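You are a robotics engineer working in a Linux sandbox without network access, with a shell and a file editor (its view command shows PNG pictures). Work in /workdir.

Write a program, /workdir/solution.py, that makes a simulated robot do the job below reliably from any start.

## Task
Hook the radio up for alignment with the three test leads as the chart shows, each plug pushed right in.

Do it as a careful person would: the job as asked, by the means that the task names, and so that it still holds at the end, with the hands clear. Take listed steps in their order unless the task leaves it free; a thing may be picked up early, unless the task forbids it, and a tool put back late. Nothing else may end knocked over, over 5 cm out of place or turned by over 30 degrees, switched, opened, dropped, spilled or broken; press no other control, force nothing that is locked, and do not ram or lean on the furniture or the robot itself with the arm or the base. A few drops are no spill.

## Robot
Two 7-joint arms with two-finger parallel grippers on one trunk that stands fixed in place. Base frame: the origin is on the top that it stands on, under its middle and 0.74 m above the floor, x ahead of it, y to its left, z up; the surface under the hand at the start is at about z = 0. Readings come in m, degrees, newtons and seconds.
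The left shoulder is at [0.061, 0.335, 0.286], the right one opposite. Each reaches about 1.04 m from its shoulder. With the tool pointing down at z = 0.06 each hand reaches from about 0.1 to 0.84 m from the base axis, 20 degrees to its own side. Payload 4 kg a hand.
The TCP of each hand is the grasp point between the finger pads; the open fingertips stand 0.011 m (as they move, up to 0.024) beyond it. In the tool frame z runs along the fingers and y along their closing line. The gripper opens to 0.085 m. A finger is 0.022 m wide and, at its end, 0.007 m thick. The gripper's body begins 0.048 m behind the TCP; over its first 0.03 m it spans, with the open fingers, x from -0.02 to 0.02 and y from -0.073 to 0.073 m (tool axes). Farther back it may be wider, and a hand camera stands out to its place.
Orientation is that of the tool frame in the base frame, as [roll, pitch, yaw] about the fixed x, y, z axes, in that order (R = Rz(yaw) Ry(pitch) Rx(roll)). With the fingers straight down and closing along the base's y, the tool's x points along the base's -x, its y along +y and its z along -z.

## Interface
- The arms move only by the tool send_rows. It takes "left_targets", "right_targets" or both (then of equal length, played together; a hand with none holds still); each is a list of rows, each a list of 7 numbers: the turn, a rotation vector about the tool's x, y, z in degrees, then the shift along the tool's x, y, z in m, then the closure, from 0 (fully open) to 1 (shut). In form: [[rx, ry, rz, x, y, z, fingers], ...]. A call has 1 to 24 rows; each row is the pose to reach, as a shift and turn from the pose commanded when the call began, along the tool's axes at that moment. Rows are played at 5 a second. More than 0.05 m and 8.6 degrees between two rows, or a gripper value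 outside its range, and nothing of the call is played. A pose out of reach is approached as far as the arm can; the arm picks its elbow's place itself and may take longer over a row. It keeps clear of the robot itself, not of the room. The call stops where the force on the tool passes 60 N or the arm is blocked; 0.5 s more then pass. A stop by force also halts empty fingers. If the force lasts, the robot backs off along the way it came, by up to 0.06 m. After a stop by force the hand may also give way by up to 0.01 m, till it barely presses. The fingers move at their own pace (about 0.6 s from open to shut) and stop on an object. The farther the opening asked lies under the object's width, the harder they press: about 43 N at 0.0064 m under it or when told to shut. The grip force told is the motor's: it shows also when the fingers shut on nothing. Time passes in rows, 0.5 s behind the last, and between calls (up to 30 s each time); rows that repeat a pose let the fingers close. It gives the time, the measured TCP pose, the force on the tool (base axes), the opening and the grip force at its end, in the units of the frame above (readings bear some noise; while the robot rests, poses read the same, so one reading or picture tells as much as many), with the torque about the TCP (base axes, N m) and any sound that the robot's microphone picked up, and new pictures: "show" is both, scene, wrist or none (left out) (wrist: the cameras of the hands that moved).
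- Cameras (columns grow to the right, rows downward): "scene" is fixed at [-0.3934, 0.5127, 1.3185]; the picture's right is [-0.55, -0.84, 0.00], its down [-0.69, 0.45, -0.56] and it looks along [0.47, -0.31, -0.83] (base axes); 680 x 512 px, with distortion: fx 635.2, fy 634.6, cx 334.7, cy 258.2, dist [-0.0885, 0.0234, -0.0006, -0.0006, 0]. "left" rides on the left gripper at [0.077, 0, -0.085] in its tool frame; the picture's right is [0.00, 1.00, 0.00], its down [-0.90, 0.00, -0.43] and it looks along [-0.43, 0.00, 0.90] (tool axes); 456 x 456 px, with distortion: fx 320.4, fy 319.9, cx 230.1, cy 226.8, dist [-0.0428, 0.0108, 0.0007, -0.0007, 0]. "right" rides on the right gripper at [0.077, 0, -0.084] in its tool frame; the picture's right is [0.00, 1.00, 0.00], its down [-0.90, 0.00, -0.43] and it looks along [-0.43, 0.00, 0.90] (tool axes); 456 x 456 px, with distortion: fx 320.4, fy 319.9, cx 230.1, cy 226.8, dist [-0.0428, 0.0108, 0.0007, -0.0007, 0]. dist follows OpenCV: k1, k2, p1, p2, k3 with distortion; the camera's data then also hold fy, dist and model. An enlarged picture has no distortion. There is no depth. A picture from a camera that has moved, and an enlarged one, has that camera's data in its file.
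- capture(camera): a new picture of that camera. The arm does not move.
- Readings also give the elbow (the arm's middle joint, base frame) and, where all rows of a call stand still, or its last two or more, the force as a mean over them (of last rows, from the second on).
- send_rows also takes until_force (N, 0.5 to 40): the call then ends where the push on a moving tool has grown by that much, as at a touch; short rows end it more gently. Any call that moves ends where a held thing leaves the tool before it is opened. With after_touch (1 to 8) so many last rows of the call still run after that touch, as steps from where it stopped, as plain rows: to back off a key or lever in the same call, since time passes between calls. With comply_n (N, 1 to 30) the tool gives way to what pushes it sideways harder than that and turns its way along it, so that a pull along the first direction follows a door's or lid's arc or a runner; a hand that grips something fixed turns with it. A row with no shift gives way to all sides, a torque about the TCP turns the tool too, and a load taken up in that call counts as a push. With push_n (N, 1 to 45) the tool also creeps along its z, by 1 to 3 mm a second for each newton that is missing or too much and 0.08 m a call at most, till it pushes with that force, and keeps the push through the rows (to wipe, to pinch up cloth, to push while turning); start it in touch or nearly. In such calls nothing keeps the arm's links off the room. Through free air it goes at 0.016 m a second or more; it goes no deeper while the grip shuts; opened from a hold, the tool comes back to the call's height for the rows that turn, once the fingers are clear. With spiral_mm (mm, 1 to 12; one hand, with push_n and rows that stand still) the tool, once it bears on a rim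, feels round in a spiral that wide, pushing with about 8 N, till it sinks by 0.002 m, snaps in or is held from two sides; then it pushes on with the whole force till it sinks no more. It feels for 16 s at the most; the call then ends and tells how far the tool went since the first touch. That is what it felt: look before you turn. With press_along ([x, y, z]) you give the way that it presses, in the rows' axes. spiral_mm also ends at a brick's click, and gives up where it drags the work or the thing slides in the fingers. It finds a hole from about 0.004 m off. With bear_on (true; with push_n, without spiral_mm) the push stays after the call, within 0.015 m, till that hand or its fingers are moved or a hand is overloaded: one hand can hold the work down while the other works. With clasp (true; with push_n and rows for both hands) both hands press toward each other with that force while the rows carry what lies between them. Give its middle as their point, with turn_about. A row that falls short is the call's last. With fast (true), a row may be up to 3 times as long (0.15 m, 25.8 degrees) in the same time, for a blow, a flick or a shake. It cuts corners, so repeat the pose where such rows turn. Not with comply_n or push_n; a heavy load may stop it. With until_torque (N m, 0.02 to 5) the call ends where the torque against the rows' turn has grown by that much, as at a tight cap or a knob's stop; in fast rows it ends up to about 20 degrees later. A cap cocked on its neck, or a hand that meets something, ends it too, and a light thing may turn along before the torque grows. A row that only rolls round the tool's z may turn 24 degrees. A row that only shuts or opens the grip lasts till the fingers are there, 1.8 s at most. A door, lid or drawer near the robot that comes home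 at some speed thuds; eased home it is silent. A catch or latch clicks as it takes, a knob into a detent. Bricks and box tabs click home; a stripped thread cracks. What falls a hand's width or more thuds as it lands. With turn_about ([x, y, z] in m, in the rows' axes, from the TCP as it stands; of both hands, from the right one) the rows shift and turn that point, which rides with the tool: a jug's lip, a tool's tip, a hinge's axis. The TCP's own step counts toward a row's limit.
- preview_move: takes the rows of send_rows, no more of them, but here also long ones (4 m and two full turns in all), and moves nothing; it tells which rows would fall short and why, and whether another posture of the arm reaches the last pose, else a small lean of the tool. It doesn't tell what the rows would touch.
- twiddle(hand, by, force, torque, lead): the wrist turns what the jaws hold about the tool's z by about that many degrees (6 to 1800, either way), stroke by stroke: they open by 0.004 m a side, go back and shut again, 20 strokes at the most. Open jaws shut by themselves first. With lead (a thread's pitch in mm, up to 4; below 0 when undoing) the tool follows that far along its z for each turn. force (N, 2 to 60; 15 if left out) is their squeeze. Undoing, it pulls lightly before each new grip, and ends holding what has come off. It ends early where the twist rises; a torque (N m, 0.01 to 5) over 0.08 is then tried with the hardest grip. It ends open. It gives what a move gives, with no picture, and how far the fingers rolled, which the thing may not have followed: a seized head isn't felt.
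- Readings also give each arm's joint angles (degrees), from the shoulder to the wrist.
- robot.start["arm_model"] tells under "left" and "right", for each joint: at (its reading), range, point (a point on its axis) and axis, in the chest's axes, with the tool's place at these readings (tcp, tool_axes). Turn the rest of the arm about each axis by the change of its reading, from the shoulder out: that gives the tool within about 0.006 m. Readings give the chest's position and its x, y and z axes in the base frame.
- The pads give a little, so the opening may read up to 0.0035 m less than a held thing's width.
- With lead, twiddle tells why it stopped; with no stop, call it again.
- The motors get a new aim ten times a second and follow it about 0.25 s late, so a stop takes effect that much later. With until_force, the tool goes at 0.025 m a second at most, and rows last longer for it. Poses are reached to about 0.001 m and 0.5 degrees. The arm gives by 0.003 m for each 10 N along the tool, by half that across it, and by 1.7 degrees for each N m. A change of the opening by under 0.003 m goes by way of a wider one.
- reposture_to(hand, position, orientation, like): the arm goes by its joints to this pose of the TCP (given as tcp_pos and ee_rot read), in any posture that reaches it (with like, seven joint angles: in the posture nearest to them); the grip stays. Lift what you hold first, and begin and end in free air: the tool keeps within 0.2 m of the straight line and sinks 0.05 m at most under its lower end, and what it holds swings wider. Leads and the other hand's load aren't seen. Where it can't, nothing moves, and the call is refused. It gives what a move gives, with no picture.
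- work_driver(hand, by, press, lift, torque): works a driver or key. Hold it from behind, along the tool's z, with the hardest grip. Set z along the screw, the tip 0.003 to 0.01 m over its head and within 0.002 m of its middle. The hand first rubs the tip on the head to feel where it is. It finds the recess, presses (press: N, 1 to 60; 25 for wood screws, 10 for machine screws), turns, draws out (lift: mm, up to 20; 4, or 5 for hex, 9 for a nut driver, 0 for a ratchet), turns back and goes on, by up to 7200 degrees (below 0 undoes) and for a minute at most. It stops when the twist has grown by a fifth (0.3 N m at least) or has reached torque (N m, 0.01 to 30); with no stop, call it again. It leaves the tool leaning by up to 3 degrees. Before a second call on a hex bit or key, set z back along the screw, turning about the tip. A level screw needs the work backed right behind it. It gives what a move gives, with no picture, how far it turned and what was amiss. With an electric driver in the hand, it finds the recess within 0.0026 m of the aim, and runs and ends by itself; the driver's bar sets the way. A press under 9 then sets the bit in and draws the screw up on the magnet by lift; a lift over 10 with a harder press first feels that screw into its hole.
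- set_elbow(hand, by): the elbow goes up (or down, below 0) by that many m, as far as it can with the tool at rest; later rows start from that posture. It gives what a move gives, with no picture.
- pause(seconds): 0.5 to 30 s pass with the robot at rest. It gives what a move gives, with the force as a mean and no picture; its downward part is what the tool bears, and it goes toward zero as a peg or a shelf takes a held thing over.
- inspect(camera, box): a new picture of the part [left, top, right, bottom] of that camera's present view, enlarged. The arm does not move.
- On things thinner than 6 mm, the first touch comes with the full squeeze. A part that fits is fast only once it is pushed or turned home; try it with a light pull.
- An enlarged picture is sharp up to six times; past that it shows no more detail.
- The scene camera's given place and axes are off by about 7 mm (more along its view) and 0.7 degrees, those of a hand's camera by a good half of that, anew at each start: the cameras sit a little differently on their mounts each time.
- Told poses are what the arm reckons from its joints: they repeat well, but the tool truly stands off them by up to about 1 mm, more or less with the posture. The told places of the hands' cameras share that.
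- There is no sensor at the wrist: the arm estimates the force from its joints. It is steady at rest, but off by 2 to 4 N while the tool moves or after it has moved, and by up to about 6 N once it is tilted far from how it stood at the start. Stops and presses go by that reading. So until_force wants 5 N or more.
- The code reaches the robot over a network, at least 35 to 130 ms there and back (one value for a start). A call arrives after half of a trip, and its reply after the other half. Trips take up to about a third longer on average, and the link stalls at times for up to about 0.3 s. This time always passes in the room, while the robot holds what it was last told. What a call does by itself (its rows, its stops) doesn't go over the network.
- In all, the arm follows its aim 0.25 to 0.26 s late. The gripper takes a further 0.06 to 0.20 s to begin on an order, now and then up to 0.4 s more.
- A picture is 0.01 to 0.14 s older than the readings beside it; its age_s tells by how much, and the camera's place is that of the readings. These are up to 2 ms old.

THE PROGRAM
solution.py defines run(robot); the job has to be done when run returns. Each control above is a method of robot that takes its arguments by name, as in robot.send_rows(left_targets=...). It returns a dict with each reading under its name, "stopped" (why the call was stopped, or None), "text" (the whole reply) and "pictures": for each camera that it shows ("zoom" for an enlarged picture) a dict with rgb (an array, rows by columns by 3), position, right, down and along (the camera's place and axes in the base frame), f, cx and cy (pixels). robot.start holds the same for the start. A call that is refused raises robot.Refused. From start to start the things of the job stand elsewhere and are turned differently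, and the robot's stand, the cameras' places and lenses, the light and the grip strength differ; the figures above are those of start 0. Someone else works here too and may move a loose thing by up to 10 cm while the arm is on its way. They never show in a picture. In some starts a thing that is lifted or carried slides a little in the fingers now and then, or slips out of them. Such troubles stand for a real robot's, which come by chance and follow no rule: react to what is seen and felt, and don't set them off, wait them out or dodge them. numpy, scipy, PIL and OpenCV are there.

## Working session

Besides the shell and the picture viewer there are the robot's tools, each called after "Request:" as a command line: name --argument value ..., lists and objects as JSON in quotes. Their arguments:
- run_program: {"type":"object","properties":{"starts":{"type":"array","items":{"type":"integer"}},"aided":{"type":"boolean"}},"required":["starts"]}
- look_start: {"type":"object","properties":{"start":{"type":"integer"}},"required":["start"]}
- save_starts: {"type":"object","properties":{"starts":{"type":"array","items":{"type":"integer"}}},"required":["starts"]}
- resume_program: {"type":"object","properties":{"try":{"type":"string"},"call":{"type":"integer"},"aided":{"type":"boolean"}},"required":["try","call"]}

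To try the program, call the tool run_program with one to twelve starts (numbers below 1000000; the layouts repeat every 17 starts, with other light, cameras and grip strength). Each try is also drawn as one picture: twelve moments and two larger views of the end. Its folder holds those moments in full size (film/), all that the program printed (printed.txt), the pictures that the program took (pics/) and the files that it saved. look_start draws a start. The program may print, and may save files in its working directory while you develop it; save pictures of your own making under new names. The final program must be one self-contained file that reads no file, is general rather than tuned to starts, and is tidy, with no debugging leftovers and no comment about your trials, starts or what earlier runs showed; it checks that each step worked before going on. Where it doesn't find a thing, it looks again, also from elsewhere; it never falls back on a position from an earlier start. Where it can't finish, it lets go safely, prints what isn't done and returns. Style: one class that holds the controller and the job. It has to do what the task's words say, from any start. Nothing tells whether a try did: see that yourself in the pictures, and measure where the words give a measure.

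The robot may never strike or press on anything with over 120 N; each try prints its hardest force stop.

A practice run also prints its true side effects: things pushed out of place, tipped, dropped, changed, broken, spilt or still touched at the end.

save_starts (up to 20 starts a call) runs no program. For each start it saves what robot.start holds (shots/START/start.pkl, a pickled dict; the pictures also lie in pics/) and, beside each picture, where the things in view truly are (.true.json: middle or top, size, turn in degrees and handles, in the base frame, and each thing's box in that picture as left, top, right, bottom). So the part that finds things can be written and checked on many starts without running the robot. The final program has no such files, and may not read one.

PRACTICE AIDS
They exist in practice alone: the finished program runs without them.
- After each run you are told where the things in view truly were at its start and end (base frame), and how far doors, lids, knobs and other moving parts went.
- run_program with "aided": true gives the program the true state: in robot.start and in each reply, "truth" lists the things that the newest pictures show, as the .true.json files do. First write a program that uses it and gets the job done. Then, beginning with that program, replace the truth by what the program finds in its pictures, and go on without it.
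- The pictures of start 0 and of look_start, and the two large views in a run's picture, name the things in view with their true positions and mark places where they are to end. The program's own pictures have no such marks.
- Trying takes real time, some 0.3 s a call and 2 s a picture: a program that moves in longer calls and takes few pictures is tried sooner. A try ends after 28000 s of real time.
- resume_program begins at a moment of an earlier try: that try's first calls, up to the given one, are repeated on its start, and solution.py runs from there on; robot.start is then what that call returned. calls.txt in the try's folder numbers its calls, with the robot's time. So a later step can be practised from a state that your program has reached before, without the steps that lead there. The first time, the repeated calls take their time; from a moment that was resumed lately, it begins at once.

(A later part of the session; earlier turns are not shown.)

```bash
cd /workdir && cat dev/p4_ctrl.py
```

```text
class HookUp:
    """The controller and the job."""

    def __init__(self, robot):
        self.robot = robot
        self.state = dict(robot.start)
        self.rng = np.random.default_rng(1)
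        self.arms = {hand: read_arm(robot.start, hand) for hand in HANDS}
        self.opening = {hand: FULL_OPENING for hand in HANDS}
        self.held = {hand: None for hand in HANDS}
        self.mounts = {}
        for hand in HANDS:
            tcp, axes = self.pose(hand)
            picture = robot.start["pictures"][hand]
            self.mounts[hand] = axes.T @ (picture["position"] - tcp), axes.T @ picture_axes(picture)
        self.board = None
        self.chart = None
        self.places = {}
        self.seated = set()
        self.colour = None
        self.last_seen = {}

    # ------------------------------------------------------------ readings

    def pose(self, hand):
        axes = Rotation.from_euler("xyz", self.state[f"{hand}_ee_rot"], degrees=True).as_matrix()
        return np.array(self.state[f"{hand}_tcp_pos"], float), axes

    def joints(self, hand):
        return np.array(self.state[f"{hand}_joint angles"], float)

    def force(self, hand):
        return np.array(self.state[f"{hand}_ft_force"], float)

    def width(self, hand):
        return self.state[f"{hand}_width"]

    def has_body(self, hand):
        return 0.0105 < self.width(hand) < 0.0165

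    def held_plug(self, hand):
        """The plug in that hand, in the base frame."""
        return carried(self.held[hand], *self.pose(hand))

    def pin_tip(self, hand):
        plug = self.held_plug(hand)
        return plug.centre + (BODY_LENGTH / 2 + PIN_LENGTH[self.colour]) * plug.along

    def note_held(self, hand, plug):
        """Notes how a plug, given in the base frame, sits in that hand."""
        tcp, axes = self.pose(hand)
        self.held[hand] = carried(plug, -axes.T @ tcp, axes.T)

    def socket(self, name):
        instrument, offset = SOCKETS[name]
        return placed(self.places[instrument], np.array([SOCKET_ROW, offset, PANEL_HEIGHT]))

    # ------------------------------------------------------------ the room

    def obstacles(self):
        """Boxes for bench, walls, shelf, mast and the things of the job; generous ones for what is not found yet."""
        middle, doubt = (0.0, 0.14) if self.board is None else (self.board[1], 0.0)
        boxes = [box([-1, -2, -1], [2, 2, 0]), box([0.70, -2, -1], [2, 2, 2]), box([0.44, -2, 0.69], [1, 2, 1.3]),
                 box([-2, -2, -1], [2, middle + doubt - 0.635, 2]), box([0, middle + 0.68, 0], [1, 2, 0.05]),
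                 box([-0.3, -0.05, 0], [0.06, 0.05, 0.2]), box([-0.4, -0.1, 0.2], [0.0, 0.1, 1.0])]
        if self.board is None:
            boxes.append(box([0.12, -0.5, 0], [0.34, 0.5, 0.09]))
        else:
            boxes.append(box([-0.085, -0.35, 0], [0.085, 0.35, 0.012], *place_frame(self.board)))
        for name, place in self.places.items():
            half = INSTRUMENTS[name][1] / 2
            boxes.append(box([-PANEL_DEPTH / 2, -half, 0], [PANEL_DEPTH / 2, half, PANEL_HEIGHT], *place_frame(place)))
            if name != "speaker":
                boxes.append(box([0.011, -0.065, 0], [0.035, -0.039, 0.081], *place_frame(place)))
        if self.chart is None:
            boxes.append(box([0, -0.5, 0], [0.1, 0.5, CHART_LENGTH], *chart_frame(np.array([0.32, 0, 0]))))
        else:
            half = CHART_WIDTH / 2 + 0.008
            boxes.append(box([-0.008, -half, 0], [0.03, half, CHART_LENGTH + 0.008], *chart_frame(self.chart)))
            boxes.append(box([0.1, -half, 0], [0.2, half, 0.18], *place_frame(self.chart)))
        for name in self.seated:
            boxes.append(box([-0.009, -0.009, 0], [0.009, 0.009, 0.06], self.socket(name)))
        return boxes

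    def arches(self):
        """Boxes round the leads that are in place, which the hands keep out of where they can."""
        ends = [np.array([self.socket(name) for name in pair.values()]) for pair in CHART.values()
                if all(name in self.seated for name in pair.values())]
        return [box(pair.min(0) - [0.015, 0.005, 0], pair.max(0) + [ahead, 0.005, height])
                for pair in ends for ahead, height in ((0.025, 0.14), (0.12, 0.05))]

    def clearance(self, hand, q, alone=False):
        """For each posture the least gap to the room and the robot, and the gap to the leads in place.

        With `alone`, the other arm is taken to have moved out of the way.
        """
        other, parts = OTHER[hand], slice(5 if alone else None)
        tool = tool_balls(self.width(hand))
        if self.held[hand] is not None:
            tip = self.held[hand].centre + self.held[hand].along * (BODY_LENGTH / 2)
            tool = np.vstack([tool, [*tip, 0.0]])
        centres, radii = arm_balls(self.arms[hand], q.reshape(-1, 7), tool)
        beside, beside_radii = arm_balls(self.arms[other], self.joints(other), tool_balls(self.width(other)))
        gap = np.min([(box_distance(centres[:, 5:], self.obstacles()) - radii[5:]).min(1),
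                      ball_gap(centres[:, 5:], radii[5:], beside[0, parts], beside_radii[parts]) - 0.015,
                      ball_gap(centres[:, 16:], radii[16:], centres[:, :9], radii[:9]) - 0.008], 0)
        lead_gap = (box_distance(centres[:, 16:], self.arches()) - radii[16:]).min(1)
        return gap.reshape(q.shape[:-1]), lead_gap.reshape(q.shape[:-1])

    # ------------------------------------------------------------ planning

    def rate(self, hand, q, goals, which, alone=False):
        """Cost of standing at the goals in these postures; infinite where the moves that follow would fail."""
        arm = self.arms[hand]
        track, followed = q[:, None], np.ones(len(q), bool)
        if len(goals[0].then):
            corners = np.array([[goal.position, *goal.then] for goal in goals])[which]
            legs = np.linspace(corners[:, :-1], corners[:, 1:], 4, axis=2)[:, :, 1:].reshape(len(q), -1, 3)
            shares = np.r_[np.zeros(legs.shape[1] - 3), 1 / 3, 2 / 3, 1]
            axes = np.array([pivoted(goal.axes, goal.pivot * shares) for goal in goals])[which]
            after, followed = arm_follow(arm, q, legs, axes)
            track = np.concatenate([track, after], 1)
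        gap, lead_gap = self.clearance(hand, track, alone)
        elbow_height, twist = arm_frames(arm, q)[2][:, 3, 2], (q[:, [0, 2, 4]] / [130, 90, 90]) ** 2
        cost = (np.array([goal.cost for goal in goals])[which]
                + np.maximum(25 - joint_room(arm, track).min(1), 0) ** 2 / 200
                + 40 * np.maximum(0.03 - gap[:, 0], 0) + 40 * np.maximum(0.01 - lead_gap.min(1), 0)
                + 4 * np.maximum(0.62 - elbow_height, 0) + (twist + twist ** 2).sum(1)
                + np.array([goal.wound_cost for goal in goals])[which] * (q[:, 6] > WOUND_WRIST))
        return np.where(followed & (gap[:, 0] > 0.001) & (gap.min(1) > -0.001), cost, np.inf)

    def postures(self, hand, goals, alone=False):
        """Postures that serve any of the goals: the joint angles, their goal and their cost."""
        if not goals:
            return np.zeros((0, 7)), np.zeros(0, int), np.zeros(0)
        q, which = arm_postures(self.arms[hand], np.array([goal.position for goal in goals]),
                                np.array([goal.axes for goal in goals]), self.joints(hand), self.rng,
                                int(np.clip(600 // len(goals), 6, 80)))
        cost = self.rate(hand, q, goals, which, alone) if len(q) else np.zeros(0)
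        usable = np.isfinite(cost)
        return q[usable], which[usable], cost[usable]

    def spares_lead(self, hand, positions, axes, detours, strict):
        """Which paths neither swing the held lead about nor pull it taut; if strict, they must not twist it either."""
        gentle, anchor = detours < (0.07 if strict else 0.15), self.anchor(hand)
        if anchor is not None:
            spans = norm(positions - anchor)
            gentle &= spans.max(1) < np.maximum(spans[:, [0, -1]].max(1), LEAD_SPAN) + 0.01
            if strict:
                gentle &= np.einsum("pkij,pij->pk", axes, axes[:, 0]).min(1) > -0.7
        return gentle

    def plan(self, hand, goals, by_rows, spread):
        """The best of many ways to any of the goals, as its cost, its goal and its postures; None if none is clear.

        Ways run through joint space with one bend. By rows the arm places its elbow itself, so there the postures
        are those that it will take.
        """
        arm, now = self.arms[hand], self.joints(hand)
        q, which, cost = self.postures(hand, goals)
        if not len(q):
            return None
        order = np.argsort(cost + norm(q - now) / 100)
        chosen = np.r_[order[:30], order[(len(order) * self.rng.random(130) ** 3).astype(int)]]
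        q, which, cost = q[chosen], which[chosen], cost[chosen]
        scatter = spread * self.rng.random((len(q), 1, 1)) * (np.arange(len(q)) >= 30)[:, None, None]
        share = np.linspace(0, 1, 33)[1:, None]
        bend = 1 - np.abs(2 * share - 1)
        track = now + share * (q - now)[:, None] + bend * scatter * self.rng.normal(0, 25, (len(q), 1, 7))
        followed = joint_room(arm, track).min(1) > min(JOINT_MARGIN, joint_room(arm, now) - 1)
        positions, axes = arm_frames(arm, track.reshape(-1, 7))[:2]
        positions, axes, gentle = positions.reshape(len(q), -1, 3), axes.reshape(len(q), -1, 3, 3), True
        if self.held[hand] is not None:
            here = arm_frames(arm, now)[0]
            straight = here + share * (positions[:, -1:] - here)
            if by_rows:
                positions = straight + bend * scatter * self.rng.normal([0, 0, 0.01], 0.015, (len(q), 1, 3))
            gentle = self.spares_lead(hand, positions, axes, norm(positions - straight).max(1), spread < 3)
        if by_rows:
            track, followed = arm_follow(arm, now, positions, axes)
        track, which, cost = track[followed & gentle], which[followed & gentle], cost[followed & gentle]
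        if not len(track):
            return None
        if by_rows:
            cost = self.rate(hand, track[:, -1], goals, which)
        gap, lead_gap = self.clearance(hand, track)
        least = np.minimum(0, self.clearance(hand, now[None])[0] - 0.002 + 0.1 * np.maximum(share[:, 0] - 0.1, 0))
        cost = (cost + norm(np.diff(track, axis=1)).sum(1) / 100 + 60 * np.maximum(0.03 - gap, 0).mean(1)
                + 100 * np.maximum(0.02 - lead_gap, 0).mean(1))
        cost[(gap < least).any(1)] = np.inf
        best = np.argmin(cost)
        if np.isinf(cost[best]):
            return None
        return cost[best], goals[which[best]], np.vstack([now, track[best]])

    # ------------------------------------------------------------ moving

    def send(self, hand, shifts, twists=None, **options):
        """Plays shifts and turns (rotation vectors), given in the base axes from the present pose."""
        axes = self.pose(hand)[1]
        shifts = np.atleast_2d(shifts)
        twists = np.zeros_like(shifts) if twists is None else twists
        closure = np.full((len(shifts), 1), 1 - self.opening[hand] / FULL_OPENING)
        rows = np.hstack([np.degrees(twists @ axes), shifts @ axes, closure])
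        try:
            reply = self.robot.send_rows(**{f"{hand}_targets": rows.tolist()}, **options)
        except self.robot.Refused as refusal:
            raise Shortfall(f"a move of the {hand} hand was refused ({refusal})") from refusal
        self.state.update(reply)
        return reply

    def follow(self, hand, positions, axes, pace=0.03):
        """Moves the tool along a path of poses, easing in and out, by `pace` a row at most."""
        turns = Rotation.from_matrix(axes)
        rows = np.maximum(norm(np.diff(positions, axis=0)) / pace,
                          np.degrees((turns[1:] * turns[:-1].inv()).magnitude()) / 7.0)
        clock = np.r_[0, np.cumsum(1.5 * rows + 1e-6)]
        calls = int(np.ceil(clock[-1] / 24))
        count = max(2, int(np.ceil(clock[-1] / calls)))
        share = np.arange(1, count + 1) / count
        for call in range(calls):
            times = np.minimum((call + share ** 2 * (3 - 2 * share)) * clock[-1] / calls, clock[-1])
            tcp, now = self.pose(hand)
            shifts = np.column_stack([np.interp(times, clock, column) for column in np.transpose(positions)]) - tcp
            twists = (Slerp(clock, turns)(times) * Rotation.from_matrix(now.T)).as_rotvec()
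            stopped = self.send(hand, shifts, twists)["stopped"]
            made = self.pose(hand)[0] - tcp
            if stopped and "left the tool" not in stopped:
                back = shifts[:np.argmin(norm(shifts - made))][:-4:-1] - made
                self.send(hand, back if len(back) else -made)
            if stopped:
                raise Setback(stopped)
            if norm(made - shifts[-1]) > 0.008:
                raise Shortfall(f"the {hand} hand fell short")

    def slide(self, hand, position, axes=None, pace=0.02):
        """Moves the tool in a straight line."""
        tcp, now = self.pose(hand)
        self.follow(hand, np.array([tcp, position]), np.array([now, now if axes is None else axes]), pace)

    def feel(self, hand, position, force=12):
        """Moves the tool slowly in a straight line that ends at a touch. Returns how far it stayed from the place."""
        way = position - self.pose(hand)[0]
        count = int(np.clip(norm(way) / 0.004, 2, 24))
        self.send(hand, np.outer(np.arange(1, count + 1) / count, way), until_force=force)
        return norm(position - self.pose(hand)[0])

    def swing(self, hand, track):
        """Moves the hand by its joints along a planned way. Tells whether the robot took it."""
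        middle = track[len(track) // 2]
        direct = norm(middle - (track[0] + track[-1]) / 2) < 1
        for q in track[-1:] if direct else (middle, track[-1]):
            position, axes = arm_frames(self.arms[hand], q)[:2]
            orientation = Rotation.from_matrix(axes[0]).as_euler("xyz", degrees=True)
            try:
                self.state.update(self.robot.reposture_to(hand=hand, position=position[0].tolist(),
                                                          orientation=orientation.tolist(), like=q.tolist()))
            except self.robot.Refused:
                return False
            if self.state["stopped"]:
                raise Setback(f"the {hand} arm was stopped ({self.state['stopped']})")
        return True

    def travel(self, hand, goals, what):
        """Brings the hand to the best of the goals that it can get to, and returns that goal."""
        gain, pace = (0.7, 0.045) if self.held[hand] is None else (2.5, 0.022)
        for spread in (0.6, 1.2, 2.0, 3.0, 3.0) if goals else ():
            rows = self.plan(hand, goals, True, spread)
            joints = self.plan(hand, goals, False, spread)
            if joints and (not rows or joints[0] < rows[0] - gain) and self.swing(hand, joints[2]):
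                return joints[1]
            if rows and norm(rows[2][0] - self.joints(hand)) < 1:
                with suppress(Shortfall):
                    self.follow(hand, *arm_frames(self.arms[hand], rows[2])[:2], pace)
                    return rows[1]
        raise Setback(f"the {hand} hand finds no way to {what}")

    def set_opening(self, hand, opening):
        if opening != self.opening[hand]:
            self.opening[hand] = opening
            self.send(hand, np.zeros((2, 3)))
        if opening > 0:
            self.held[hand] = None

    def wait(self, seconds):
        self.state.update(self.robot.pause(seconds=seconds))

    def view_goal(self, hand, target, axes, distance, cost=0.0, aside=0.0):
        """The goal with these tool axes from which the camera sees the target clear of the fingers."""
        place, camera = self.mounts[hand]
        return Goal(target - axes @ (place + distance * camera @ unit([aside, -0.25, 1])), axes, cost)

    def park(self, hand):
        """Takes an empty hand out of the way, to its own side."""
        tcp = self.pose(hand)[0]
        if SIDE[hand] * tcp[1] > 0.29 and tcp[2] > 0.3:
            return
        self.travel(hand, [Goal(np.array([x, SIDE[hand] * y, 0.34]), slanted_axes(-UP, heading(way), 0), 5 * (0.45 - y))
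                           for x, y, way in product((0.3, 0.4), (0.3, 0.37, 0.45), range(0, 360, 45))], "its rest")
```

```bash
cd /workdir && cat dev/p5_see.py
```

```text
    # ------------------------------------------------------------ looking

    def look(self, hand, target=None, span=0.11):
        """A view from the hand's camera: all that it sees, or enlarged to about `span` round the target."""
        tcp, axes = self.pose(hand)
        place, camera = self.mounts[hand]
        lens = self.robot.start["pictures"][hand]
        view = View(None, tcp + axes @ place, axes @ camera, lens["f"], np.array([lens["cx"], lens["cy"]]))
        size = side = len(lens["rgb"])
        left = top = 0
        if target is not None:
            side = int(np.clip(span * scale_at(view, target), size / 6, size))
            left, top = np.clip(project(view, target) - side / 2, 0, size - side).astype(int).tolist()
        picture = self.robot.inspect(camera=hand, box=[left, top, left + side, top + side])["pictures"]["zoom"]
        return View(np.float32(picture["rgb"]), view.position, picture_axes(picture), picture["f"],
                    np.array([picture["cx"], picture["cy"]]))

    def survey(self):
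        """Finds how each camera truly sits on its hand, then the row of instruments and the chart."""
        row = [patch for name, (shift, _, _) in INSTRUMENTS.items() for patch in panel_patches(name, shift)]
        views, checked = [], set()
        for x, y, way in ((0.24, 0.18, 180), (0.28, 0.3, 150), (0.18, 0.22, 100), (0.3, 0.18, 180)):
            for hand in HANDS:
                target = np.array([x, SIDE[hand] * y, PANEL_HEIGHT])
                self.travel(hand, [self.view_goal(hand, target, slanted_axes(-UP, heading(SIDE[hand] * (way - less)), lean),
                                                  0.42, less / 20) for less, lean in product((0, 15, 30), (5, 15))],
                            "look over the bench")
                view, (place, camera) = self.look(hand), self.mounts[hand]
                error = see_fingers(view, *self.pose(hand))
                if error is not None:
                    checked.add(hand)
                    self.mounts[hand] = place - error, camera
                    views.append(view._replace(position=view.position - self.pose(hand)[1] @ error))
            if len(checked) < len(HANDS):
                continue
            board, match = locate(views, row, np.array([0.27, 0, 0]), (0.135, 0.27, 15))
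            if match < 0.6:
                continue
            self.board = board
            self.places = {name: np.r_[placed(board, shift * LEFT)[:2], board[2]]
                           for name, (shift, _, _) in INSTRUMENTS.items()}
            chart, match = locate(views, chart_patches(), np.r_[placed(board, 0.16 * AHEAD)[:2], board[2]],
                                  (0.09, 0.3, 21), CHART_LEAN)
            if match > 0.55:
                self.chart = chart
                return
        if self.board is None:
            raise Setback("the instruments are not found")

    def follow_instrument(self, hand, name):
        """Checks that the instrument of that socket still stands where it did, and notes its new place if not."""
        instrument = SOCKETS[name][0]
        views, patches, place = [self.look(hand)], panel_patches(instrument), self.places[instrument]
        if locate(views, patches, place, (0, 0, 0))[1] < 0.4:
            place, match = locate(views, patches, place, (0.12, 0.12, 30))
            if match > 0.7:
                self.places[instrument] = place

    def rest_place(self, start, line):
        """Where the middle of a plug that comes along a line meets the bench or what stands on it."""
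        points = start + np.outer(np.arange(0.05, 1.2, 0.0005), line)
        return points[np.argmax(box_distance(points, self.obstacles()) < BODY_WIDTH / 2 + 0.00025)]

    def resting_plug(self, view, line):
        """The loose plug on that line of sight, whether it lies flat or askew; None if there is none."""
        spot = self.rest_place(view.position, line)
        plug, fit = see_plug(view, self.colour, [plug_at(spot, heading(way)) for way in range(0, 360, 10)], LYING_DOUBT)
        if fit < 0.65:
            guesses = [plug_at(spot + depth * line, heading(way) * np.cos(dip) - UP * np.sin(dip)) for depth, dip, way
                       in product((-0.03, 0.01), (-0.4, 0.0, 0.4, 0.8, 1.25), range(0, 360, 15))]
            askew, better = see_plug(view, self.colour, guesses, FREE_DOUBT)
            if better - 0.1 > fit and box_distance(askew.centre, self.obstacles()) > 0:
                plug, fit = askew, better - 0.1
        seated = any(norm(plug.centre - self.socket(name)) < 0.025 and plug.along[2] < -0.8 for name in self.seated)
        return plug if fit > 0.45 and not seated else None

    def search(self):
        """Looks over the bench from one place after another, and yields the loose plugs of the lead seen from each."""
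        spots = [placed(self.board, np.array([x, side * y, 0.0])) for x, y in ((0.03, 0.48), (-0.05, 0.2), (0.2, 0.45))
                 for side in ((1, -1) if self.socket(CHART[self.colour]["left"])[1] > self.board[1] else (-1, 1))]
        spots.append(placed(self.board, -0.08 * AHEAD))
        if self.colour in self.last_seen:
            spots.insert(0, self.last_seen[self.colour] * [1, 1, 0])
        for spot in spots:
            hand = "left" if spot[1] > 0 else "right"
            self.park(OTHER[hand])
            self.set_opening(hand, FULL_OPENING)
            goals = [self.view_goal(hand, spot, slanted_axes(-UP, heading(way), lean), 0.45,
                                    abs(lean + 15) / 10 + 3 * abs(aside) + self.rng.random() / 2, aside)
                     for way, lean, aside in product(range(0, 360, 30), (-15, 0, 15), (-0.25, 0, 0.25))]
            try:
                self.travel(hand, goals, f"look for the {self.colour} lead")
            except Setback:
                continue
            view, plugs = self.look(hand), []
            for pixel in blobs(view, self.colour, 0.42)[:6]:
                line = sight_line(view, pixel)
                plug = self.resting_plug(self.look(hand, self.rest_place(view.position, line)), line)
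                if plug is not None and all(norm(plug.centre - known.centre) > 0.01 for known in plugs):
                    plugs.append(plug)
                if len(plugs) == len(self.empty_sockets()):
                    break
            if plugs:
                self.last_seen[self.colour] = plugs[0].centre
                yield plugs

    def lines_near(self, view, target):
        """Lines of sight to the patches of the lead's colour that are most marked and nearest to the target."""
        distance = (target - view.position) @ view.axes[:, 2]
        lines = [sight_line(view, pixel) for pixel in blobs(view, self.colour, distance)]
        costs = [0.015 * rank + norm(np.cross(line, target - view.position)) for rank, line in enumerate(lines)]
        return [lines[k] for k in np.argsort(costs)[:3]]

    def look_again(self, hand, plug):
        """The resting plug as the hand sees it from close by."""
        view = self.look(hand, plug.centre)
        for line in self.lines_near(view, plug.centre):
            plug = self.resting_plug(view, line)
            if plug is not None:
                return plug
        raise Setback(f"the {self.colour} plug is not where it was")

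    def plug_in_air(self, view, guess):
        """The plug that points more or less down near the guess; None if there is none."""
        distances = norm(guess.centre - view.position) * np.linspace(0.8, 1.25, 7)
        tilted = np.vstack([-UP, unit(ring(0.45, 8, -1.0)), unit(ring(1.1, 14, -1.0))])
        for line in self.lines_near(view, guess.centre):
            centres = view.position + np.outer(distances, line)
            alike = [plug_at(centre, guess.along, roll) for centre, roll in product(centres, (0, 15, 30))]
            plug, fit = see_plug(view, self.colour, alike, FREE_DOUBT)
            if fit < 0.65:
                askew = [plug_at(*pose) for pose in product(centres[::2], tilted)]
                plug, fit = max((plug, fit), see_plug(view, self.colour, askew, FREE_DOUBT), key=lambda seen: seen[1])
            if fit > 0.4:
                return plug
        return None

    def hanging_plug(self, hand, guess, span, sway):
        """The plug that hangs near the guess, once it moves by less than `sway` from one look to the next."""
        track, misses = [], 0
        for pause in (0, 0.5, 0, 1.9) * 8:
            view = self.look(hand, guess.centre, span)
            plug = self.plug_in_air(view, guess)
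            misses = misses + 1 if plug is None else 0
            if misses > 2:
                raise Setback(f"no {self.colour} plug is seen hanging")
            if plug is not None:
                track = [*track[-2:], plug.centre]
                guess = plug._replace(centre=np.mean(track, 0))
                if len(track) == 3 and (np.ptp(track @ view.axes, axis=0) < sway * np.array([1, 1, 3])).all():
                    return guess
            if pause:
                self.wait(pause)
        raise Setback(f"the hanging {self.colour} plug does not come to rest")

    def cable_points(self, hand):
        """Points of a lead that is plugged in, from three looks."""
        middle, views = self.lead_middle(self.colour) + 0.06 * UP, []
        self.park(OTHER[hand])
        self.set_opening(hand, FULL_OPENING)
        for way in (-90, 0, 90):
            line, goals = unit(-UP - 0.5 * heading(way)), []
            for roll in range(0, 360, 20):
                axes = slanted_axes(line, heading(roll), -12)
                goals.append(self.view_goal(hand, middle, axes, 0.42))
            self.travel(hand, goals, f"look at the {self.colour} cable")
            views.append(self.look(hand))
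        return see_cable(views, self.colour, middle)

    def sight_plug(self, hand, name, before=None):
        """Looks at the held plug over its socket, and notes how it sits in the hand.

        Returns the aim: the socket's mouth as that hand sees it. Where the look is poorer than the one before, the
        aim of that one stands.
        """
        plug = self.held_plug(hand)
        target = (plug.centre + self.socket(name)) / 2 + 0.01 * UP
        own = self.look(hand, target)
        plug, roll, fit = see_gripped(own, self.colour, plug)
        mouth = see_socket(own, self.socket(name), 0.012)
        if fit < GRIP_FIT or mouth is None:
            return None
        refined = see_over_socket(own, self.look(OTHER[hand], target), self.colour, plug, roll, mouth)
        if not refined and before and before.from_two_sides and norm(mouth - before.mouth) < 0.003:
            return before
        plug, mouth = refined or (plug, mouth)
        self.note_held(hand, plug)
        return Aim(mouth, bool(refined))

    def sight_grip(self, hand):
        """Looks how the plug sits in the fingers now, and tells whether it is seen there."""
        if not self.has_body(hand):
            return False
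        plug = self.held_plug(hand)
        plug, _, fit = see_gripped(self.look(hand, plug.centre, 0.09), self.colour, plug)
        if fit > GRIP_FIT:
            self.note_held(hand, plug)
        return fit > GRIP_FIT
```

```bash
cd /workdir && cat dev/p6_job.py
```

```text
    # ------------------------------------------------------------ taking a lead

    def empty_sockets(self):
        """The sockets that still wait for a plug of the lead, by the side that they are on."""
        return {side: name for side, name in CHART[self.colour].items() if name not in self.seated}

    def anchor(self, hand):
        """Where the other end of the lead is held or plugged in; None if it is loose."""
        if self.held[OTHER[hand]] is not None:
            return self.held_plug(OTHER[hand]).centre
        for name in CHART[self.colour].values():
            if name in self.seated:
                return self.socket(name) + UP * BODY_LENGTH / 2
        return None

    def grips_well(self, hand, depth=0.001):
        """Whether the plug can be pushed in as it sits in the fingers: well slanted, and that deep in the pads."""
        grip = self.held[hand]
        return 12 < grip_slant(grip) < 54 and (grip.centre - grip_place(grip_slant(grip), 0)) @ grip.top > depth

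    def close_on(self, hand, plug):
        """Shuts the fingers on the plug and checks by their opening that they have its body."""
        self.set_opening(hand, 0.0)
        if not self.has_body(hand):
            self.let_go(hand)
            raise Setback(f"the {hand} hand missed the {self.colour} plug")
        tcp, axes = self.pose(hand)
        along = unit(plug.along @ axes * [1, 0, 1])
        self.held[hand] = Plug((plug.centre - tcp) @ axes * [1, 0, 1], np.cross(LEFT, along), LEFT, along)

    def let_go(self, hand):
        """Opens the fingers and draws the hand back."""
        self.set_opening(hand, PLUG_OPENING)
        tcp, axes = self.pose(hand)
        self.slide(hand, tcp - 0.06 * axes[:, 2])

    def grasp_goals(self, plug, slants):
        """Goals just over a resting plug, from which the fingertips come down to a grip with these slants."""
        floor = plug.centre[2] - box_distance(plug.centre, self.obstacles())
        lying, level, goals = abs(plug.along[2]) < 0.35, plug_at(plug.centre, plug.along), []
        if lying:
            manners = [(0, skew, 0) for skew in (0, -12, 12, -24, 24)] + [(0, 0, -0.007), (0, 0, 0.007)]
        else:
            manners = [(roll, 0, 0) for roll in range(-180, 180, 30)]
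        for slant, (roll, skew, aside) in product(slants, manners):
            along = turn(UP * np.radians(skew)) @ plug.along
            axes = slanted_axes(along, turn(along * np.radians(roll)) @ level.top, slant)
            grip = plug.centre + aside * level.across - axes @ grip_place(slant, 0.0062)
            if lying:
                grip[2] = np.clip(floor + 0.0008 + finger_drop(axes), grip[2] - 0.003, grip[2])
            back = 0.05 * unit(UP - axes[:, 2])
            cost = abs(slant - 35) / 10 + abs(skew) / 6 + abs(roll) / 90 * (1 - abs(plug.along[2])) + 300 * abs(aside)
            goals.append(Goal(grip + back, axes, cost, (grip, grip + back + 0.03 * UP), 1.5))
        return goals

    def choose_plug(self):
        """The hand, the plug and the slants for the best grip on a loose plug of the lead."""
        for plugs in self.search():
            middle = np.mean([plug.centre for plug in plugs], 0)
            for slants in (SLANTS, SLANTS + STEEP_SLANTS):
                options = []
                for plug, hand in product(plugs, HANDS):
                    if SIDE[hand] * plug.centre[1] > -0.3:
                        self.set_opening(hand, PLUG_OPENING)
                        cost = self.postures(hand, self.grasp_goals(plug, slants))[2].min(initial=np.inf)
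                        cost -= 5 * SIDE[hand] * np.clip(plug.centre[1], -0.2, 0.2)
                        # The bend that a lead has from lying decides which way its slack tends to fall in the end.
                        falls_ahead = SIDE[hand] * np.cross(plug.along, middle - plug.centre)[2] > 0
                        options.append((cost - 10 * falls_ahead, hand, plug))
                cost, hand, plug = min(options, key=lambda option: option[0])
                if np.isfinite(cost):
                    return hand, plug, slants
        raise Setback(f"no {self.colour} plug is found where a hand can grip it")

    def pick_up(self):
        """Finds a loose plug of the lead and takes it off whatever it lies on."""
        hand, plug, slants = self.choose_plug()
        self.park(OTHER[hand])
        for _ in range(4):
            goal = self.travel(hand, self.grasp_goals(plug, slants), f"the {self.colour} plug")
            before, plug = plug, self.look_again(hand, plug)
            if norm(plug.centre - before.centre) < 0.008 and plug.along @ before.along > 0.99:
                break
        else:
            raise Setback(f"the {self.colour} plug does not stay in place")
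        shift = plug.centre - before.centre
        if self.feel(hand, goal.then[0] + shift) > 0.004:
            self.slide(hand, goal.position)
            raise Setback(f"something is in the way of the grip on the {self.colour} plug")
        self.close_on(hand, plug)
        self.slide(hand, goal.then[1] + shift, pace=0.015)

    def lead_middle(self, colour):
        return np.mean([self.socket(name) for name in CHART[colour].values()], 0)

    def first_hand(self):
        """The hand on whose side the lead's sockets are. It plugs in first, as the other has room to lean back."""
        return "left" if self.lead_middle(self.colour)[1] > 0 else "right"

    def hang(self, hand):
        """Lifts the held plug until the other one hangs free, and brings that over the instruments."""
        def goals_over(spots, ways, wound_cost):
            return [Goal(np.array([*spot, HANG_HEIGHT]) + 0.04 * heading(SIDE[hand] * way),
                         slanted_axes(-UP, heading(SIDE[hand] * way), lean),
                         cost + abs(lean - 20) / 40 + abs(way - 105) / 100, (), wound_cost)
                    for (spot, cost), way, lean in product(spots, ways, (5, 20, 35))]

        self.park(OTHER[hand])
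        here = self.held_plug(hand).centre
        spots = [(spot, 15 * norm(spot - here[:2])) for spot in grid((0.2, 0.26, 0.32), here[1] + around(0.1, 0.05))]
        if here[2] < HANG_HEIGHT - 0.1:
            self.travel(hand, goals_over(spots, range(30, 300, 40), 1.0), "lift the lead")
        if self.joints(hand)[6] > WOUND_WRIST:
            self.travel(hand, goals_over(spots, range(0, 130, 30), 20.0), "unwind its wrist")
        spots, target = [], self.socket(CHART[self.colour][OTHER[hand]])[1]
        for x, y in product((0.22, 0.26, 0.3), around(0.1, 0.05)):
            room = box_distance(np.array([x, target + y, HANG_HEIGHT - HANG_DROP]), self.arches())
            spots.append(((x, target + y), 12 * abs(y) + 10 * abs(x - 0.26) + 60 * max(0.08 - room, 0)))
        self.travel(hand, goals_over(spots, range(45, 130, 15), 20.0), "offer the lead")

    def hand_over(self, giver):
        """Lets the other hand take the plug that hangs from the giver's."""
        hand = OTHER[giver]
        favourite = 45 if hand == self.first_hand() else 80
        self.hang(giver)
        self.set_opening(hand, 0.06)
        tcp, axes = self.pose(giver)
        target = tcp - 0.04 * unit(axes[:, 0] * [1, 1, 0]) - HANG_DROP * UP
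        self.travel(hand, [self.view_goal(hand, target, slanted_axes(-UP, heading(SIDE[hand] * way), lean), 0.27,
                                          abs(way - favourite) / 30 + abs(lean - 40) / 20)
                           for way, lean in product(range(-15, 120, 15), (30, 40, 50))], "watch the hanging plug")
        plug, goals = self.hanging_plug(hand, plug_at(target, -UP), 0.24, 0.008), []
        for way, slant in product(range(-30, 140, 15), (35, 40, 45)):
            axes = slanted_axes(plug.along, heading(SIDE[hand] * way), slant)
            grip = plug.centre - axes @ grip_place(slant, 0.009)
            brushes_cable = max(33 - np.degrees(np.arccos(-axes[2, 2])), 0)
            cost = abs(way - favourite) / 40 + (slant - 35) / 10 + brushes_cable / 3
            goals.append(Goal(grip - 0.05 * axes[:, 2], axes, cost, (grip,), 20.0))
        goal = self.travel(hand, goals, "the hanging plug")
        before, plug = plug, self.hanging_plug(hand, plug, 0.11, 0.002)
        self.slide(hand, goal.then[0] + plug.centre - before.centre, pace=0.012)
        self.close_on(hand, plug)
        self.travel(giver, [Goal(plug.centre + [x, SIDE[giver] * y, z], slanted_axes(-UP, heading(SIDE[giver] * way), 30),
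                                 abs(way - 60) / 60 + 10 * (z - y))
                            for x, y, z, way in product((-0.04, 0.02), (0.12, 0.18), (0.08, 0.15), range(15, 120, 15))],
                    "bring its plug down")

    def drape(self, hand, name):
        """Draws the lead out ahead of its seated plug, so that its slack falls away from the robot."""
        anchor, goals = self.anchor(hand), []
        side = np.sign(self.socket(name)[1] - anchor[1])
        for ahead, aside, way, lean in product((0.1, 0.14, 0.18), (0.1, 0.14), range(60, 160, 15), (15, 30)):
            axes = slanted_axes(-UP, heading(SIDE[hand] * way), lean)
            goals.append(Goal(anchor + [ahead, side * aside, 0.1], axes, abs(way - 120) / 50 + 30 * (0.18 - ahead)))
        self.travel(hand, goals, "lay out the slack")

    def set_down(self, hand):
        """Rests the held plug on a flat place, and returns the goal that leads on to a better grip there."""
        here, anchor, grip, boxes = self.held_plug(hand).centre, self.anchor(hand), self.held[hand], self.obstacles()
        if anchor is None:
            spots = placed(self.board, grid((-0.03, 0.05), SIDE[hand] * np.array([0.42, 0.5]), [0.0]))
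        else:
            spots = anchor + grid((-0.08, 0.0, 0.025, 0.06, 0.085), around(0.2, 0.04), [0.0])
        rests = [self.rest_place(np.r_[spot[:2], 0.2], -UP) for spot in spots]
        rests = [rest for rest in rests if np.ptp([BODY_WIDTH / 2, *box_distance(rest + ring(0.016, 8), boxes)]) < 0.001]
        slant = max(grip_slant(grip), 38)  # a plug with less slant swivels up as its tip meets the place
        self.held[hand] = Plug(grip.centre, *turn(LEFT * np.radians(slant)).T)
        pivot, goals = max(38 - slant, -40), []
        for rest, way in product(rests, range(0, 360, 30)):
            axes = slanted_axes(heading(way), UP, slant)
            down = rest - axes @ grip.centre
            down[2] = max(down[2], rest[2] - BODY_WIDTH / 2 + finger_drop(axes)) + 0.001
            better = rest + 0.001 * UP - pivoted(axes, pivot)[0] @ grip_place(slant + pivot, 0.0062)
            slack = 0.0 if anchor is None else LEAD_SPAN - (rest - anchor) @ heading(way)
            goals.append(Goal(down + 0.04 * UP, axes, 5 * norm(rest - here) + 5 * slack, (down, better), 1.5, pivot))
        goal = self.travel(hand, goals, "set the plug down")
        self.feel(hand, goal.then[0])
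        return goal

    def regrip(self, hand):
        """Rests the plug and, with the fingers barely open round it, shifts the hand to a better grip."""
        goal = self.set_down(hand)
        plug, (tcp, axes) = self.held_plug(hand), self.pose(hand)
        self.set_opening(hand, 0.019)
        turns = pivoted(axes, np.linspace(0, goal.pivot, 7))
        tips = np.linspace(tcp + FINGERTIP * axes[:, 2], goal.then[1] + FINGERTIP * turns[-1, :, 2], 7)
        self.follow(hand, tips - FINGERTIP * turns[:, :, 2], turns, 0.006)
        self.close_on(hand, plug)
        self.slide(hand, self.pose(hand)[0] + 0.05 * UP, pace=0.015)

    def lay_over(self, cable, urgency):
        """Takes the cable of a plugged lead by the most urgent point that a hand can grip, and lays that on the panels."""
        goals = []
        for k in self.rng.choice(np.argsort(-urgency)[:len(cable) // 2], 25):
            near = cable[norm(cable - cable[k]) < 0.02]
            point, across = near.mean(0), np.r_[np.linalg.svd((near - near.mean(0))[:, :2])[2][1], 0]
            place = np.array([self.board[0] + 0.06, point[1], PANEL_HEIGHT + 0.05])
            over = np.r_[(point + place)[:2] / 2, max(point[2], 0.18)]
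            for side, tilt in product((-1, 1), [-UP, *ring(0.5, 6, -1.0), *ring(1.2, 6, -1.0)]):
                axes = slanted_axes(unit(tilt), side * np.cross(across, tilt), 0)
                goals.append(Goal(point - 0.06 * axes[:, 2], axes, norm(tilt[:2]) - 60 * urgency[k], (point, over, place)))
        hand = min(HANDS, key=lambda hand: self.postures(hand, goals, alone=True)[2].min(initial=np.inf))
        self.park(OTHER[hand])
        point, *way = self.travel(hand, goals, f"the {self.colour} cable").then
        self.feel(hand, point)
        self.set_opening(hand, 0.0)
        if self.width(hand) > 0.0015:
            for place in way:
                self.feel(hand, place, 6)
        self.let_go(hand)

    # ------------------------------------------------------------ plugging in

    def socket_goals(self, hand, name, favourite):
        """Goals that hold the plug upright just over the socket, the hand leaning the favourite way if it can."""
        grip, goals = self.held[hand], []
        for way in range(-60, 170, 10):
            axes = slanted_axes(-UP, heading(SIDE[hand] * way), grip_slant(grip))
            home = self.socket(name) + UP * BODY_LENGTH / 2 - axes @ grip.centre
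            over = home + UP * (PIN_LENGTH[self.colour] + 0.02)
            home[2] = max(home[2], PANEL_HEIGHT + 0.001 + finger_drop(axes))
            cost = abs(way - favourite) / 40 + max(15 - way, 0) / 15
            goals.append(Goal(over, axes, cost, (home, home - 0.06 * axes[:, 2])))
        return goals

    def stand_by(self, hand, name, claimed):
        """Brings the hand to where it sees the socket from the side, clear of a posture that the other arm needs.

        It stays far out to its own side, so that the cable has little slack to catch on the fingers.
        """
        target, arm = self.socket(name) + 0.02 * UP, self.arms[OTHER[hand]]
        centres, radii = arm_balls(arm, claimed, tool_balls(PLUG_OPENING))
        crosswise, tool, goals = arm_frames(arm, claimed)[1][0, :, 1], tool_balls(self.width(hand)), []
        ends, distances = ([], (0.37, 0.43)) if self.held[hand] is None else ([target, self.anchor(hand)], (0.25, 0.29, 0.33))
        for way, lean, distance, aside in product(range(0, 115, 15), (20, 35, 50), distances, (-0.35, 0, 0.35)):
            goal = self.view_goal(hand, target, slanted_axes(-UP, heading(SIDE[hand] * way), lean), distance, aside=aside)
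            room = ball_gap(goal.position + tool[:, :3] @ goal.axes.T, tool[:, 3], centres[0], radii)
            if room > 0.025 and all(norm(goal.position - end) < LEAD_SPAN for end in ends):
                sideways = abs(unit(goal.position + goal.axes @ self.mounts[hand][0] - target) @ crosswise)
                outward = min(SIDE[hand] * (goal.position - target)[1], 0.2)
                goals.append(goal._replace(cost=40 * max(0.05 - room, 0) - 15 * outward - 5 * sideways))
        self.travel(hand, goals, f"watch {name}")

    def withdraw(self, hand):
        """Takes the hand off a seated plug and out to its own side, away from the cable."""
        self.let_go(hand)
        tcp, axes = self.pose(hand)
        self.travel(hand, [Goal(tcp + [x, SIDE[hand] * y, z], axes, -20 * y)
                           for x, y, z in product((0.0, 0.04, 0.08), (0.04, 0.08, 0.12), (0.08, 0.14))], "withdraw")

    def set_over(self, hand, place):
        """Holds the plug upright with the tip of its pin at that place."""
        for _ in range(4):
            plug, tip, (tcp, axes) = self.held_plug(hand), self.pin_tip(hand), self.pose(hand)
            if norm((tip - place) * [1, 1, 0.4]) < 0.0007 and plug.along[2] < -0.9998:
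                break
            righting = turn(np.cross(plug.along, -UP))
            self.slide(hand, place + righting @ (tcp - tip), righting @ axes, 0.006)

    def push_home(self, hand, mouth):
        """Pushes the plug straight down as far as it goes and eases off again. Tells whether it snapped."""
        start, rest = self.pose(hand)[0], self.force(hand)[2]
        gap = self.pin_tip(hand)[2] - mouth[2]
        depth = gap + PIN_LENGTH[self.colour]
        sent, sunk, snapped = 0.0, 0.0, False
        step = max(gap, -0.002) + 0.005
        while step > 0.0005 and sent < depth + 0.02:
            count = int(np.ceil(step / 0.0015))
            reply = self.send(hand, -UP * step * np.minimum(np.arange(1, count + 3) / count, 1)[:, None])
            snapped |= "snap" in reply["text"]
            sent += step
            sunk, push = start[2] - self.pose(hand)[0][2], self.force(hand)[2] - rest
            if reply["stopped"] or (push > 9 and not snapped and not self.has_entered(hand, mouth)):
                break
            step = min(0.015, max(depth - sunk - 0.002, 0) + 0.0003 * (24 - push)) if push < 21 else 0
        self.send(hand, UP * np.linspace(0, max(sent - sunk, 0), 5)[1:, None])
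        return snapped

    def has_entered(self, hand, mouth):
        """Looks whether the pin has gone into the socket, rather than the plug having given way in the fingers."""
        return (self.sight_grip(hand) and self.pin_tip(hand)[2] < mouth[2] - 0.0035
                and self.held_plug(hand).along[2] < -0.96)

    def seat(self, hand, mouth, snapped):
        """Lets go of a plug that has entered and looks whether it is right in; pushes it further if it is not."""
        home = mouth + UP * BODY_LENGTH / 2
        for _ in range(3):
            plug = self.held_plug(hand)
            self.set_opening(hand, PLUG_OPENING)
            guesses = [plug._replace(centre=home + height * UP) for height in (0, 0.02)]
            plug, fit = see_plug(self.look(hand, home, 0.09), self.colour, guesses, (0.001, 0.002, 0.01, 0.03, 0.03, 0.1))
            if (plug.centre[2] - home[2] < (0.003 if snapped else 0.0012)) if fit > 0.35 else snapped:
                return True
            if fit < 0.35:
                break
            self.slide(hand, plug.centre - self.pose(hand)[1] @ grip_place(35, 0.009) + 0.003 * UP, pace=0.006)
            self.close_on(hand, plug)
            snapped |= self.push_home(hand, mouth)
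        return False

    def comes_off(self, hand, rest):
        """Lifts the plug off its socket with a light pull. If it holds in there, sets it back and says no."""
        start = self.pose(hand)[0]
        for rise in (0.008, 0.02, PIN_LENGTH[self.colour] + 0.015):
            self.slide(hand, start + rise * UP, pace=0.004)
            if rest - self.force(hand)[2] > 6:
                self.slide(hand, start, pace=0.003)
                return False
        return True

    def insert(self, hand, name):
        """Aims the held plug at the socket under it and pushes, till its pin is in. Tells whether it is right in."""
        for offset in (0, 0, 0.0025, -0.0025, 0.005, -0.005):
            aim = self.sight_plug(hand, name)
            if not aim or not self.grips_well(hand):
                break
            self.set_over(hand, aim.mouth + 0.007 * UP)
            mouth = (self.sight_plug(hand, name, aim) or aim).mouth
            self.set_over(hand, mouth + 0.005 * UP + offset * self.held_plug(hand).top)
            rest = self.force(hand)[2]
            snapped = self.push_home(hand, mouth)
            if snapped or self.has_entered(hand, mouth) or not self.comes_off(hand, rest):
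                return self.seat(hand, mouth, snapped)
        self.slide(hand, self.pose(hand)[0] + 0.06 * UP)
        raise Setback(f"the {self.colour} plug does not go into {name}")

    def plug_in(self, hand, name, favourite):
        """Brings the held plug to its socket, with the other hand watching, pushes it home and lets go."""
        if len(self.empty_sockets()) == 1:
            with suppress(Setback):
                self.drape(hand, name)
        if not self.has_body(hand):
            raise Setback(f"the {self.colour} plug has slipped")
        q, _, cost = self.postures(hand, self.socket_goals(hand, name, favourite), alone=True)
        if not len(q):
            raise Setback(f"the {hand} hand cannot reach {name}")
        self.stand_by(OTHER[hand], name, q[np.argmin(cost + norm(q - self.joints(hand)) / 100)])
        self.follow_instrument(OTHER[hand], name)
        self.travel(hand, self.socket_goals(hand, name, favourite), name)
        if self.insert(hand, name):
            self.seated.add(name)
        self.withdraw(hand)

    # ------------------------------------------------------------ the job

    def holders(self):
        """The hands that have hold of the lead. A hand that has lost it is opened."""
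        for hand in HANDS:
            if self.held[hand] is not None:
                self.last_seen[self.colour] = self.pose(hand)[0]
                if not self.has_body(hand):
                    self.wait(1)
                if self.width(hand) < 0.0015:
                    self.set_opening(hand, PLUG_OPENING)
        return [hand for hand in HANDS if self.held[hand] is not None]

    def next_step(self, setbacks):
        """Does what the lead needs next, whatever state the steps before have left it in."""
        holders, empty = self.holders(), self.empty_sockets()
        if not holders:
            return self.pick_up()
        if len(holders) < len(empty):
            return self.hand_over(holders[0])
        for hand in holders:
            seen = self.sight_grip(hand)
            if len(holders) == 2 and not (seen and self.grips_well(hand, 0.003)):
                return self.let_go(hand)
            if not (seen and self.grips_well(hand)):
                return self.regrip(hand)
        hand, ways = (self.first_hand(), (50, 20, 80)) if len(holders) == 2 else (holders[0], (110, 80, 40))
        return self.plug_in(hand, empty.get(hand) or empty[OTHER[hand]], ways[setbacks % 3])

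    def connect(self, colour):
        """Works on one lead until both its plugs are in; puts it down if that does not come about."""
        self.colour, setbacks = colour, 0
        for _ in range(20):
            if not self.empty_sockets() or setbacks > 6:
                break
            try:
                self.next_step(setbacks)
            except Setback as setback:
                setbacks += 1
                print(f"Setback: {setback}.")
        for hand in self.holders():
            with suppress(Setback):
                self.set_down(hand)
            with suppress(Setback):
                self.let_go(hand)

    def run(self):
        try:
            self.survey()
            for colour in 2 * sorted(CHART, key=lambda colour: -abs(self.lead_middle(colour)[1])):
                self.connect(colour)
            for hand in HANDS:
                self.park(hand)
        except Setback as setback:
            print(f"Stopped: {setback}.")
        missing = [f"{colour} plug in {name}" for colour, ends in CHART.items() for name in ends.values()
                   if name not in self.seated]
        print("Not done: " + ", ".join(missing) if missing else "All six plugs are in.")


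def run(robot):
    HookUp(robot).run()
```

```bash
cd /workdir && cat dev/debug.py dev/x1.py dev/x2.py dev/inject.py
```

```text
import builtins, pickle, time
def log(*a):
    with open('log.txt','a') as f: builtins.print(*a,file=f)
def print(*a): log(*a); builtins.print(*a)
np.set_printoptions(suppress=True,precision=3,linewidth=200)
def _wrap(name,show):
    f=globals()[name]
    def g(*a,**k):
        r=f(*a,**k); log('     ',name,show(r,*a)); return r
    globals()[name]=g
_mm=lambda v:(v*1000).round(1)
_wrap('see_fingers',lambda r,*a:r if r is None else _mm(r))
_wrap('locate',lambda r,*a:f'{r[0]} {r[1]:.2f}')
_wrap('see_plug',lambda r,*a:f'{_mm(r[0].centre)} {r[0].along.round(2)} {r[1]:.2f}')
_wrap('see_gripped',lambda r,v,c,p:f'{_mm((r[0].centre-p.centre)@plug_axes(p))} sw {np.degrees(r[0].along@p.top):.1f} {r[2]:.2f}')
_wrap('see_socket',lambda r,v,m,*a:r if r is None else _mm(r-m))
_wrap('see_over_socket',lambda r,o,s,c,p,_,m:r and f'd {_mm((r[0].centre-p.centre)@plug_axes(p))} sw {np.degrees(r[0].along@p.top):.1f} tip {_mm((r[0].centre+r[0].along*(.016+PIN_LENGTH[c])-r[1])@plug_axes(p))}')
LIMIT=700
class Cut(Exception): pass
class Spy:
    def __init__(s,r): s.r=r; s.n=0; s.start=r.start; s.Refused=r.Refused; s.truth=None; s.wall={}
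    def __getattr__(s,k):
        def f(**a):
            s.n+=1
            t0=time.time()
            try: rep=getattr(s.r,k)(**a); w=s.wall.setdefault(k,[0,0]); w[0]+=1; w[1]=round(w[1]+time.time()-t0,1)
            except s.Refused as e: log('   ! refused',k,str(e)[:150]); raise
            if k=='inspect': s.truth=rep.get('truth')
            elif 'heard' in rep['text'] or rep['stopped']: log('   !',s.n,rep['time'],rep['stopped'],rep.get('heard'),rep['left_width'],rep['right_width'])
            if k=='send_rows' and ('short' in rep['text'] or 'reach' in rep['text']): log('   ! text',s.n,[l[:200] for l in rep['text'].splitlines() if 'short' in l or 'reach' in l])
            if k=='send_rows' and max(norm(np.array(rep[h+'_ft_force'])) for h in HANDS)>9: log('    F',s.n,rep['left_ft_force'],rep['right_ft_force'])
            if rep.get('time',0)>LIMIT: raise Cut
            return rep
        return f
class Debug(HookUp):
    def look(s,hand,target=None,span=.11):
        import sys
        v=super().look(hand,target,span); tag=sys._getframe(1).f_code.co_name
        pickle.dump(dict(view=tuple(v._replace(rgb=np.uint8(v.rgb))),truth=s.robot.truth,cam=hand,colour=s.colour,places=s.places,board=s.board,chart=s.chart,mounts=s.mounts,seated=s.seated,opening=s.opening,held={h:None if g is None else tuple(g) for h,g in s.held.items()},target=target,st={k:v for k,v in s.state.items() if k.startswith(('left','right','time'))}),open(f'd{s.robot.n:03d}_{tag}_{hand}.pkl','wb'))
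        log('    look',s.robot.n,tag,hand,[(t['centre'],t['tilt']) for t in s.robot.truth or [] if t['name']==f'{s.colour} plug'] if target is not None else '')
        return v
    def travel(s,hand,goals,what):
        t=time.process_time(); n=s.robot.n; g=super().travel(hand,goals,what); A=s.pose(hand)[1]
        log(f"  #{n} {s.state['time']} {hand} {what} {s.pose(hand)[0]} way {SIDE[hand]*np.degrees(np.arctan2(A[1,0],A[0,0])):.0f} q {s.joints(hand).round().astype(int)} w {s.width(hand)} cpu {time.process_time()-t:.1f}"); return g
    def push_home(s,hand,mouth):
        r=super().push_home(hand,mouth); log('   push',r,_mm(s.held_plug(hand).centre-mouth)); return r
    def feel(s,hand,p):
        r=super().feel(hand,p); log('   feel',_mm(s.pose(hand)[0]-p),s.force(hand)); return r
    def note_held(s,hand,plug):
        super().note_held(hand,plug); g=s.held[hand]; log('      held',hand,f'slant {grip_slant(g):.1f}',_mm((g.centre-grip_place(grip_slant(g),0))@plug_axes(g)))
    def next_step(s,k):
        log(f' STEP after call {s.robot.n}',s.colour); pickle.dump({k:getattr(s,k) for k in ('opening','mounts','board','chart','places','seated','colour','last_seen')}|{'first':{'arm_model':s.robot.start['arm_model'],'pictures':{h:{**s.robot.start['pictures'][h],'rgb':[0]*456} for h in HANDS}},'held':{h:None if g is None else tuple(g) for h,g in s.held.items()}},open(f's{s.robot.n:03d}.pkl','wb'))
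        if k>3: raise Cut
        return super().next_step(k)
def resumed(robot,path):
    import re
    first=pickle.load(open('/workdir/shots/0/start.pkl','rb')); d=pickle.load(open('/workdir/runs/'+path,'rb'))
    spy=Spy(robot); spy.start={**first,**d.pop('first',{}),**{k:v for k,v in robot.start.items() if k!='pictures'}}; spy.n=int(re.findall(r'\d+',path)[-1])
    s=Debug(spy); s.__dict__.update(d); s.held={h:None if g is None else Plug(*g) for h,g in s.held.items()}
    return s
def run(robot):
    t=time.time(); s=Debug(Spy(robot))
    try: s.run()
    except Cut: print('CUT')
    except Exception:
        import traceback; log(traceback.format_exc()); print('CRASH')
    log('wall',round(time.time()-t),s.robot.wall,'cpu',time.process_time())


def run(robot):
    global LIMIT; LIMIT=2000
    run,f,col,n={347:('024_start314','s177','red',2),366:('024_start301','s182','yellow',2),264:('024_start302','s094','blue',2)}.get(int(round(robot.start['time'])),('024_start306','s152','yellow',1))
    import glob
    s=resumed(robot,(sorted(glob.glob(f'/workdir/runs/{run}/s[0-9]*.pkl'))[-1])[14:]); s.colour=col; s.held={h:None for h in HANDS}; s.robot.n=0
    s.opening={h:s.width(h) for h in HANDS}
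    if n==2: s.seated|=set(CHART[col].values())
    try: test(s)
    except Exception:
        import traceback; log(traceback.format_exc()); print('CRASH')
def test(s):
    for j in range(3):
        c=s.cable_points(s.first_hand()); np.save(f'cloud{j}.npy',c)
        if j==2 or c[:,0].min()>.15: break
        for h in HANDS: s.set_opening(h,PLUG_OPENING)
        c=c[np.min([norm((c-s.socket(n)-.02*UP)*[1,1,.5]) for n in s.seated],0)>.035]
        s.lay_over(c,-c[:,0])
    for h in HANDS: s.park(h)


class Inject(Debug):
    """Opens the fingers once at a chosen moment, as a slip would."""
    def travel(s,hand,goals,what):
        g=super().travel(hand,goals,what)
        if s.fault and s.colour and s.colour==s.order[s.fault[0]]:
            _,key,nth,who=s.fault
            if what.startswith(key) or (key=='SOCKET' and what in SOCKETS):
                s.count+=1
                if s.count==nth:
                    h=hand if who=='own' else OTHER[hand]; s.fault=None; log('INJECT drop',h,what); print('inject',what,nth,who)
                    s.robot.send_rows(**{h+'_targets':[[0,0,0,0,0,0,.3]]*8})
                    s.state.update(s.robot.send_rows(**{h+'_targets':[[0,0,0,0,0,0,1]]*4})); log('   width',s.width(h))
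                    raise Setback('the thing left the tool')
        return g
    def next_step(s,k): return super().next_step(min(k,3))
    def connect(s,colour):
        s.order=sorted(CHART,key=lambda colour:-abs(s.lead_middle(colour)[1]))
        if s.fault or colour==s.colour: super().connect(colour)
FAULTS=[(0,'lift',1,'own'),(0,'offer',1,'own'),(0,'bring',1,'own'),(0,'SOCKET',1,'own'),(0,'withdraw',1,'other'),(0,'lay out',1,'own'),(0,'SOCKET',2,'own'),(1,'offer',1,'own'),(1,'withdraw',1,'other'),(1,'lay out',1,'own'),(1,'SOCKET',2,'own'),(0,'SOCKET',1,'other')]
LIMIT=800
def run(robot):
    t=time.time(); s=Inject(Spy(robot)); s.count=0
    s.fault=FAULTS[int(np.asarray(robot.start['pictures']['scene']['rgb']).sum())%len(FAULTS)]; log('FAULT',s.fault)
    try: s.run()
    except Cut: print('CUT')
    except Exception:
        import traceback; log(traceback.format_exc()); print('CRASH')
    log('wall',round(time.time()-t),s.robot.wall,'cpu',time.process_time())
```

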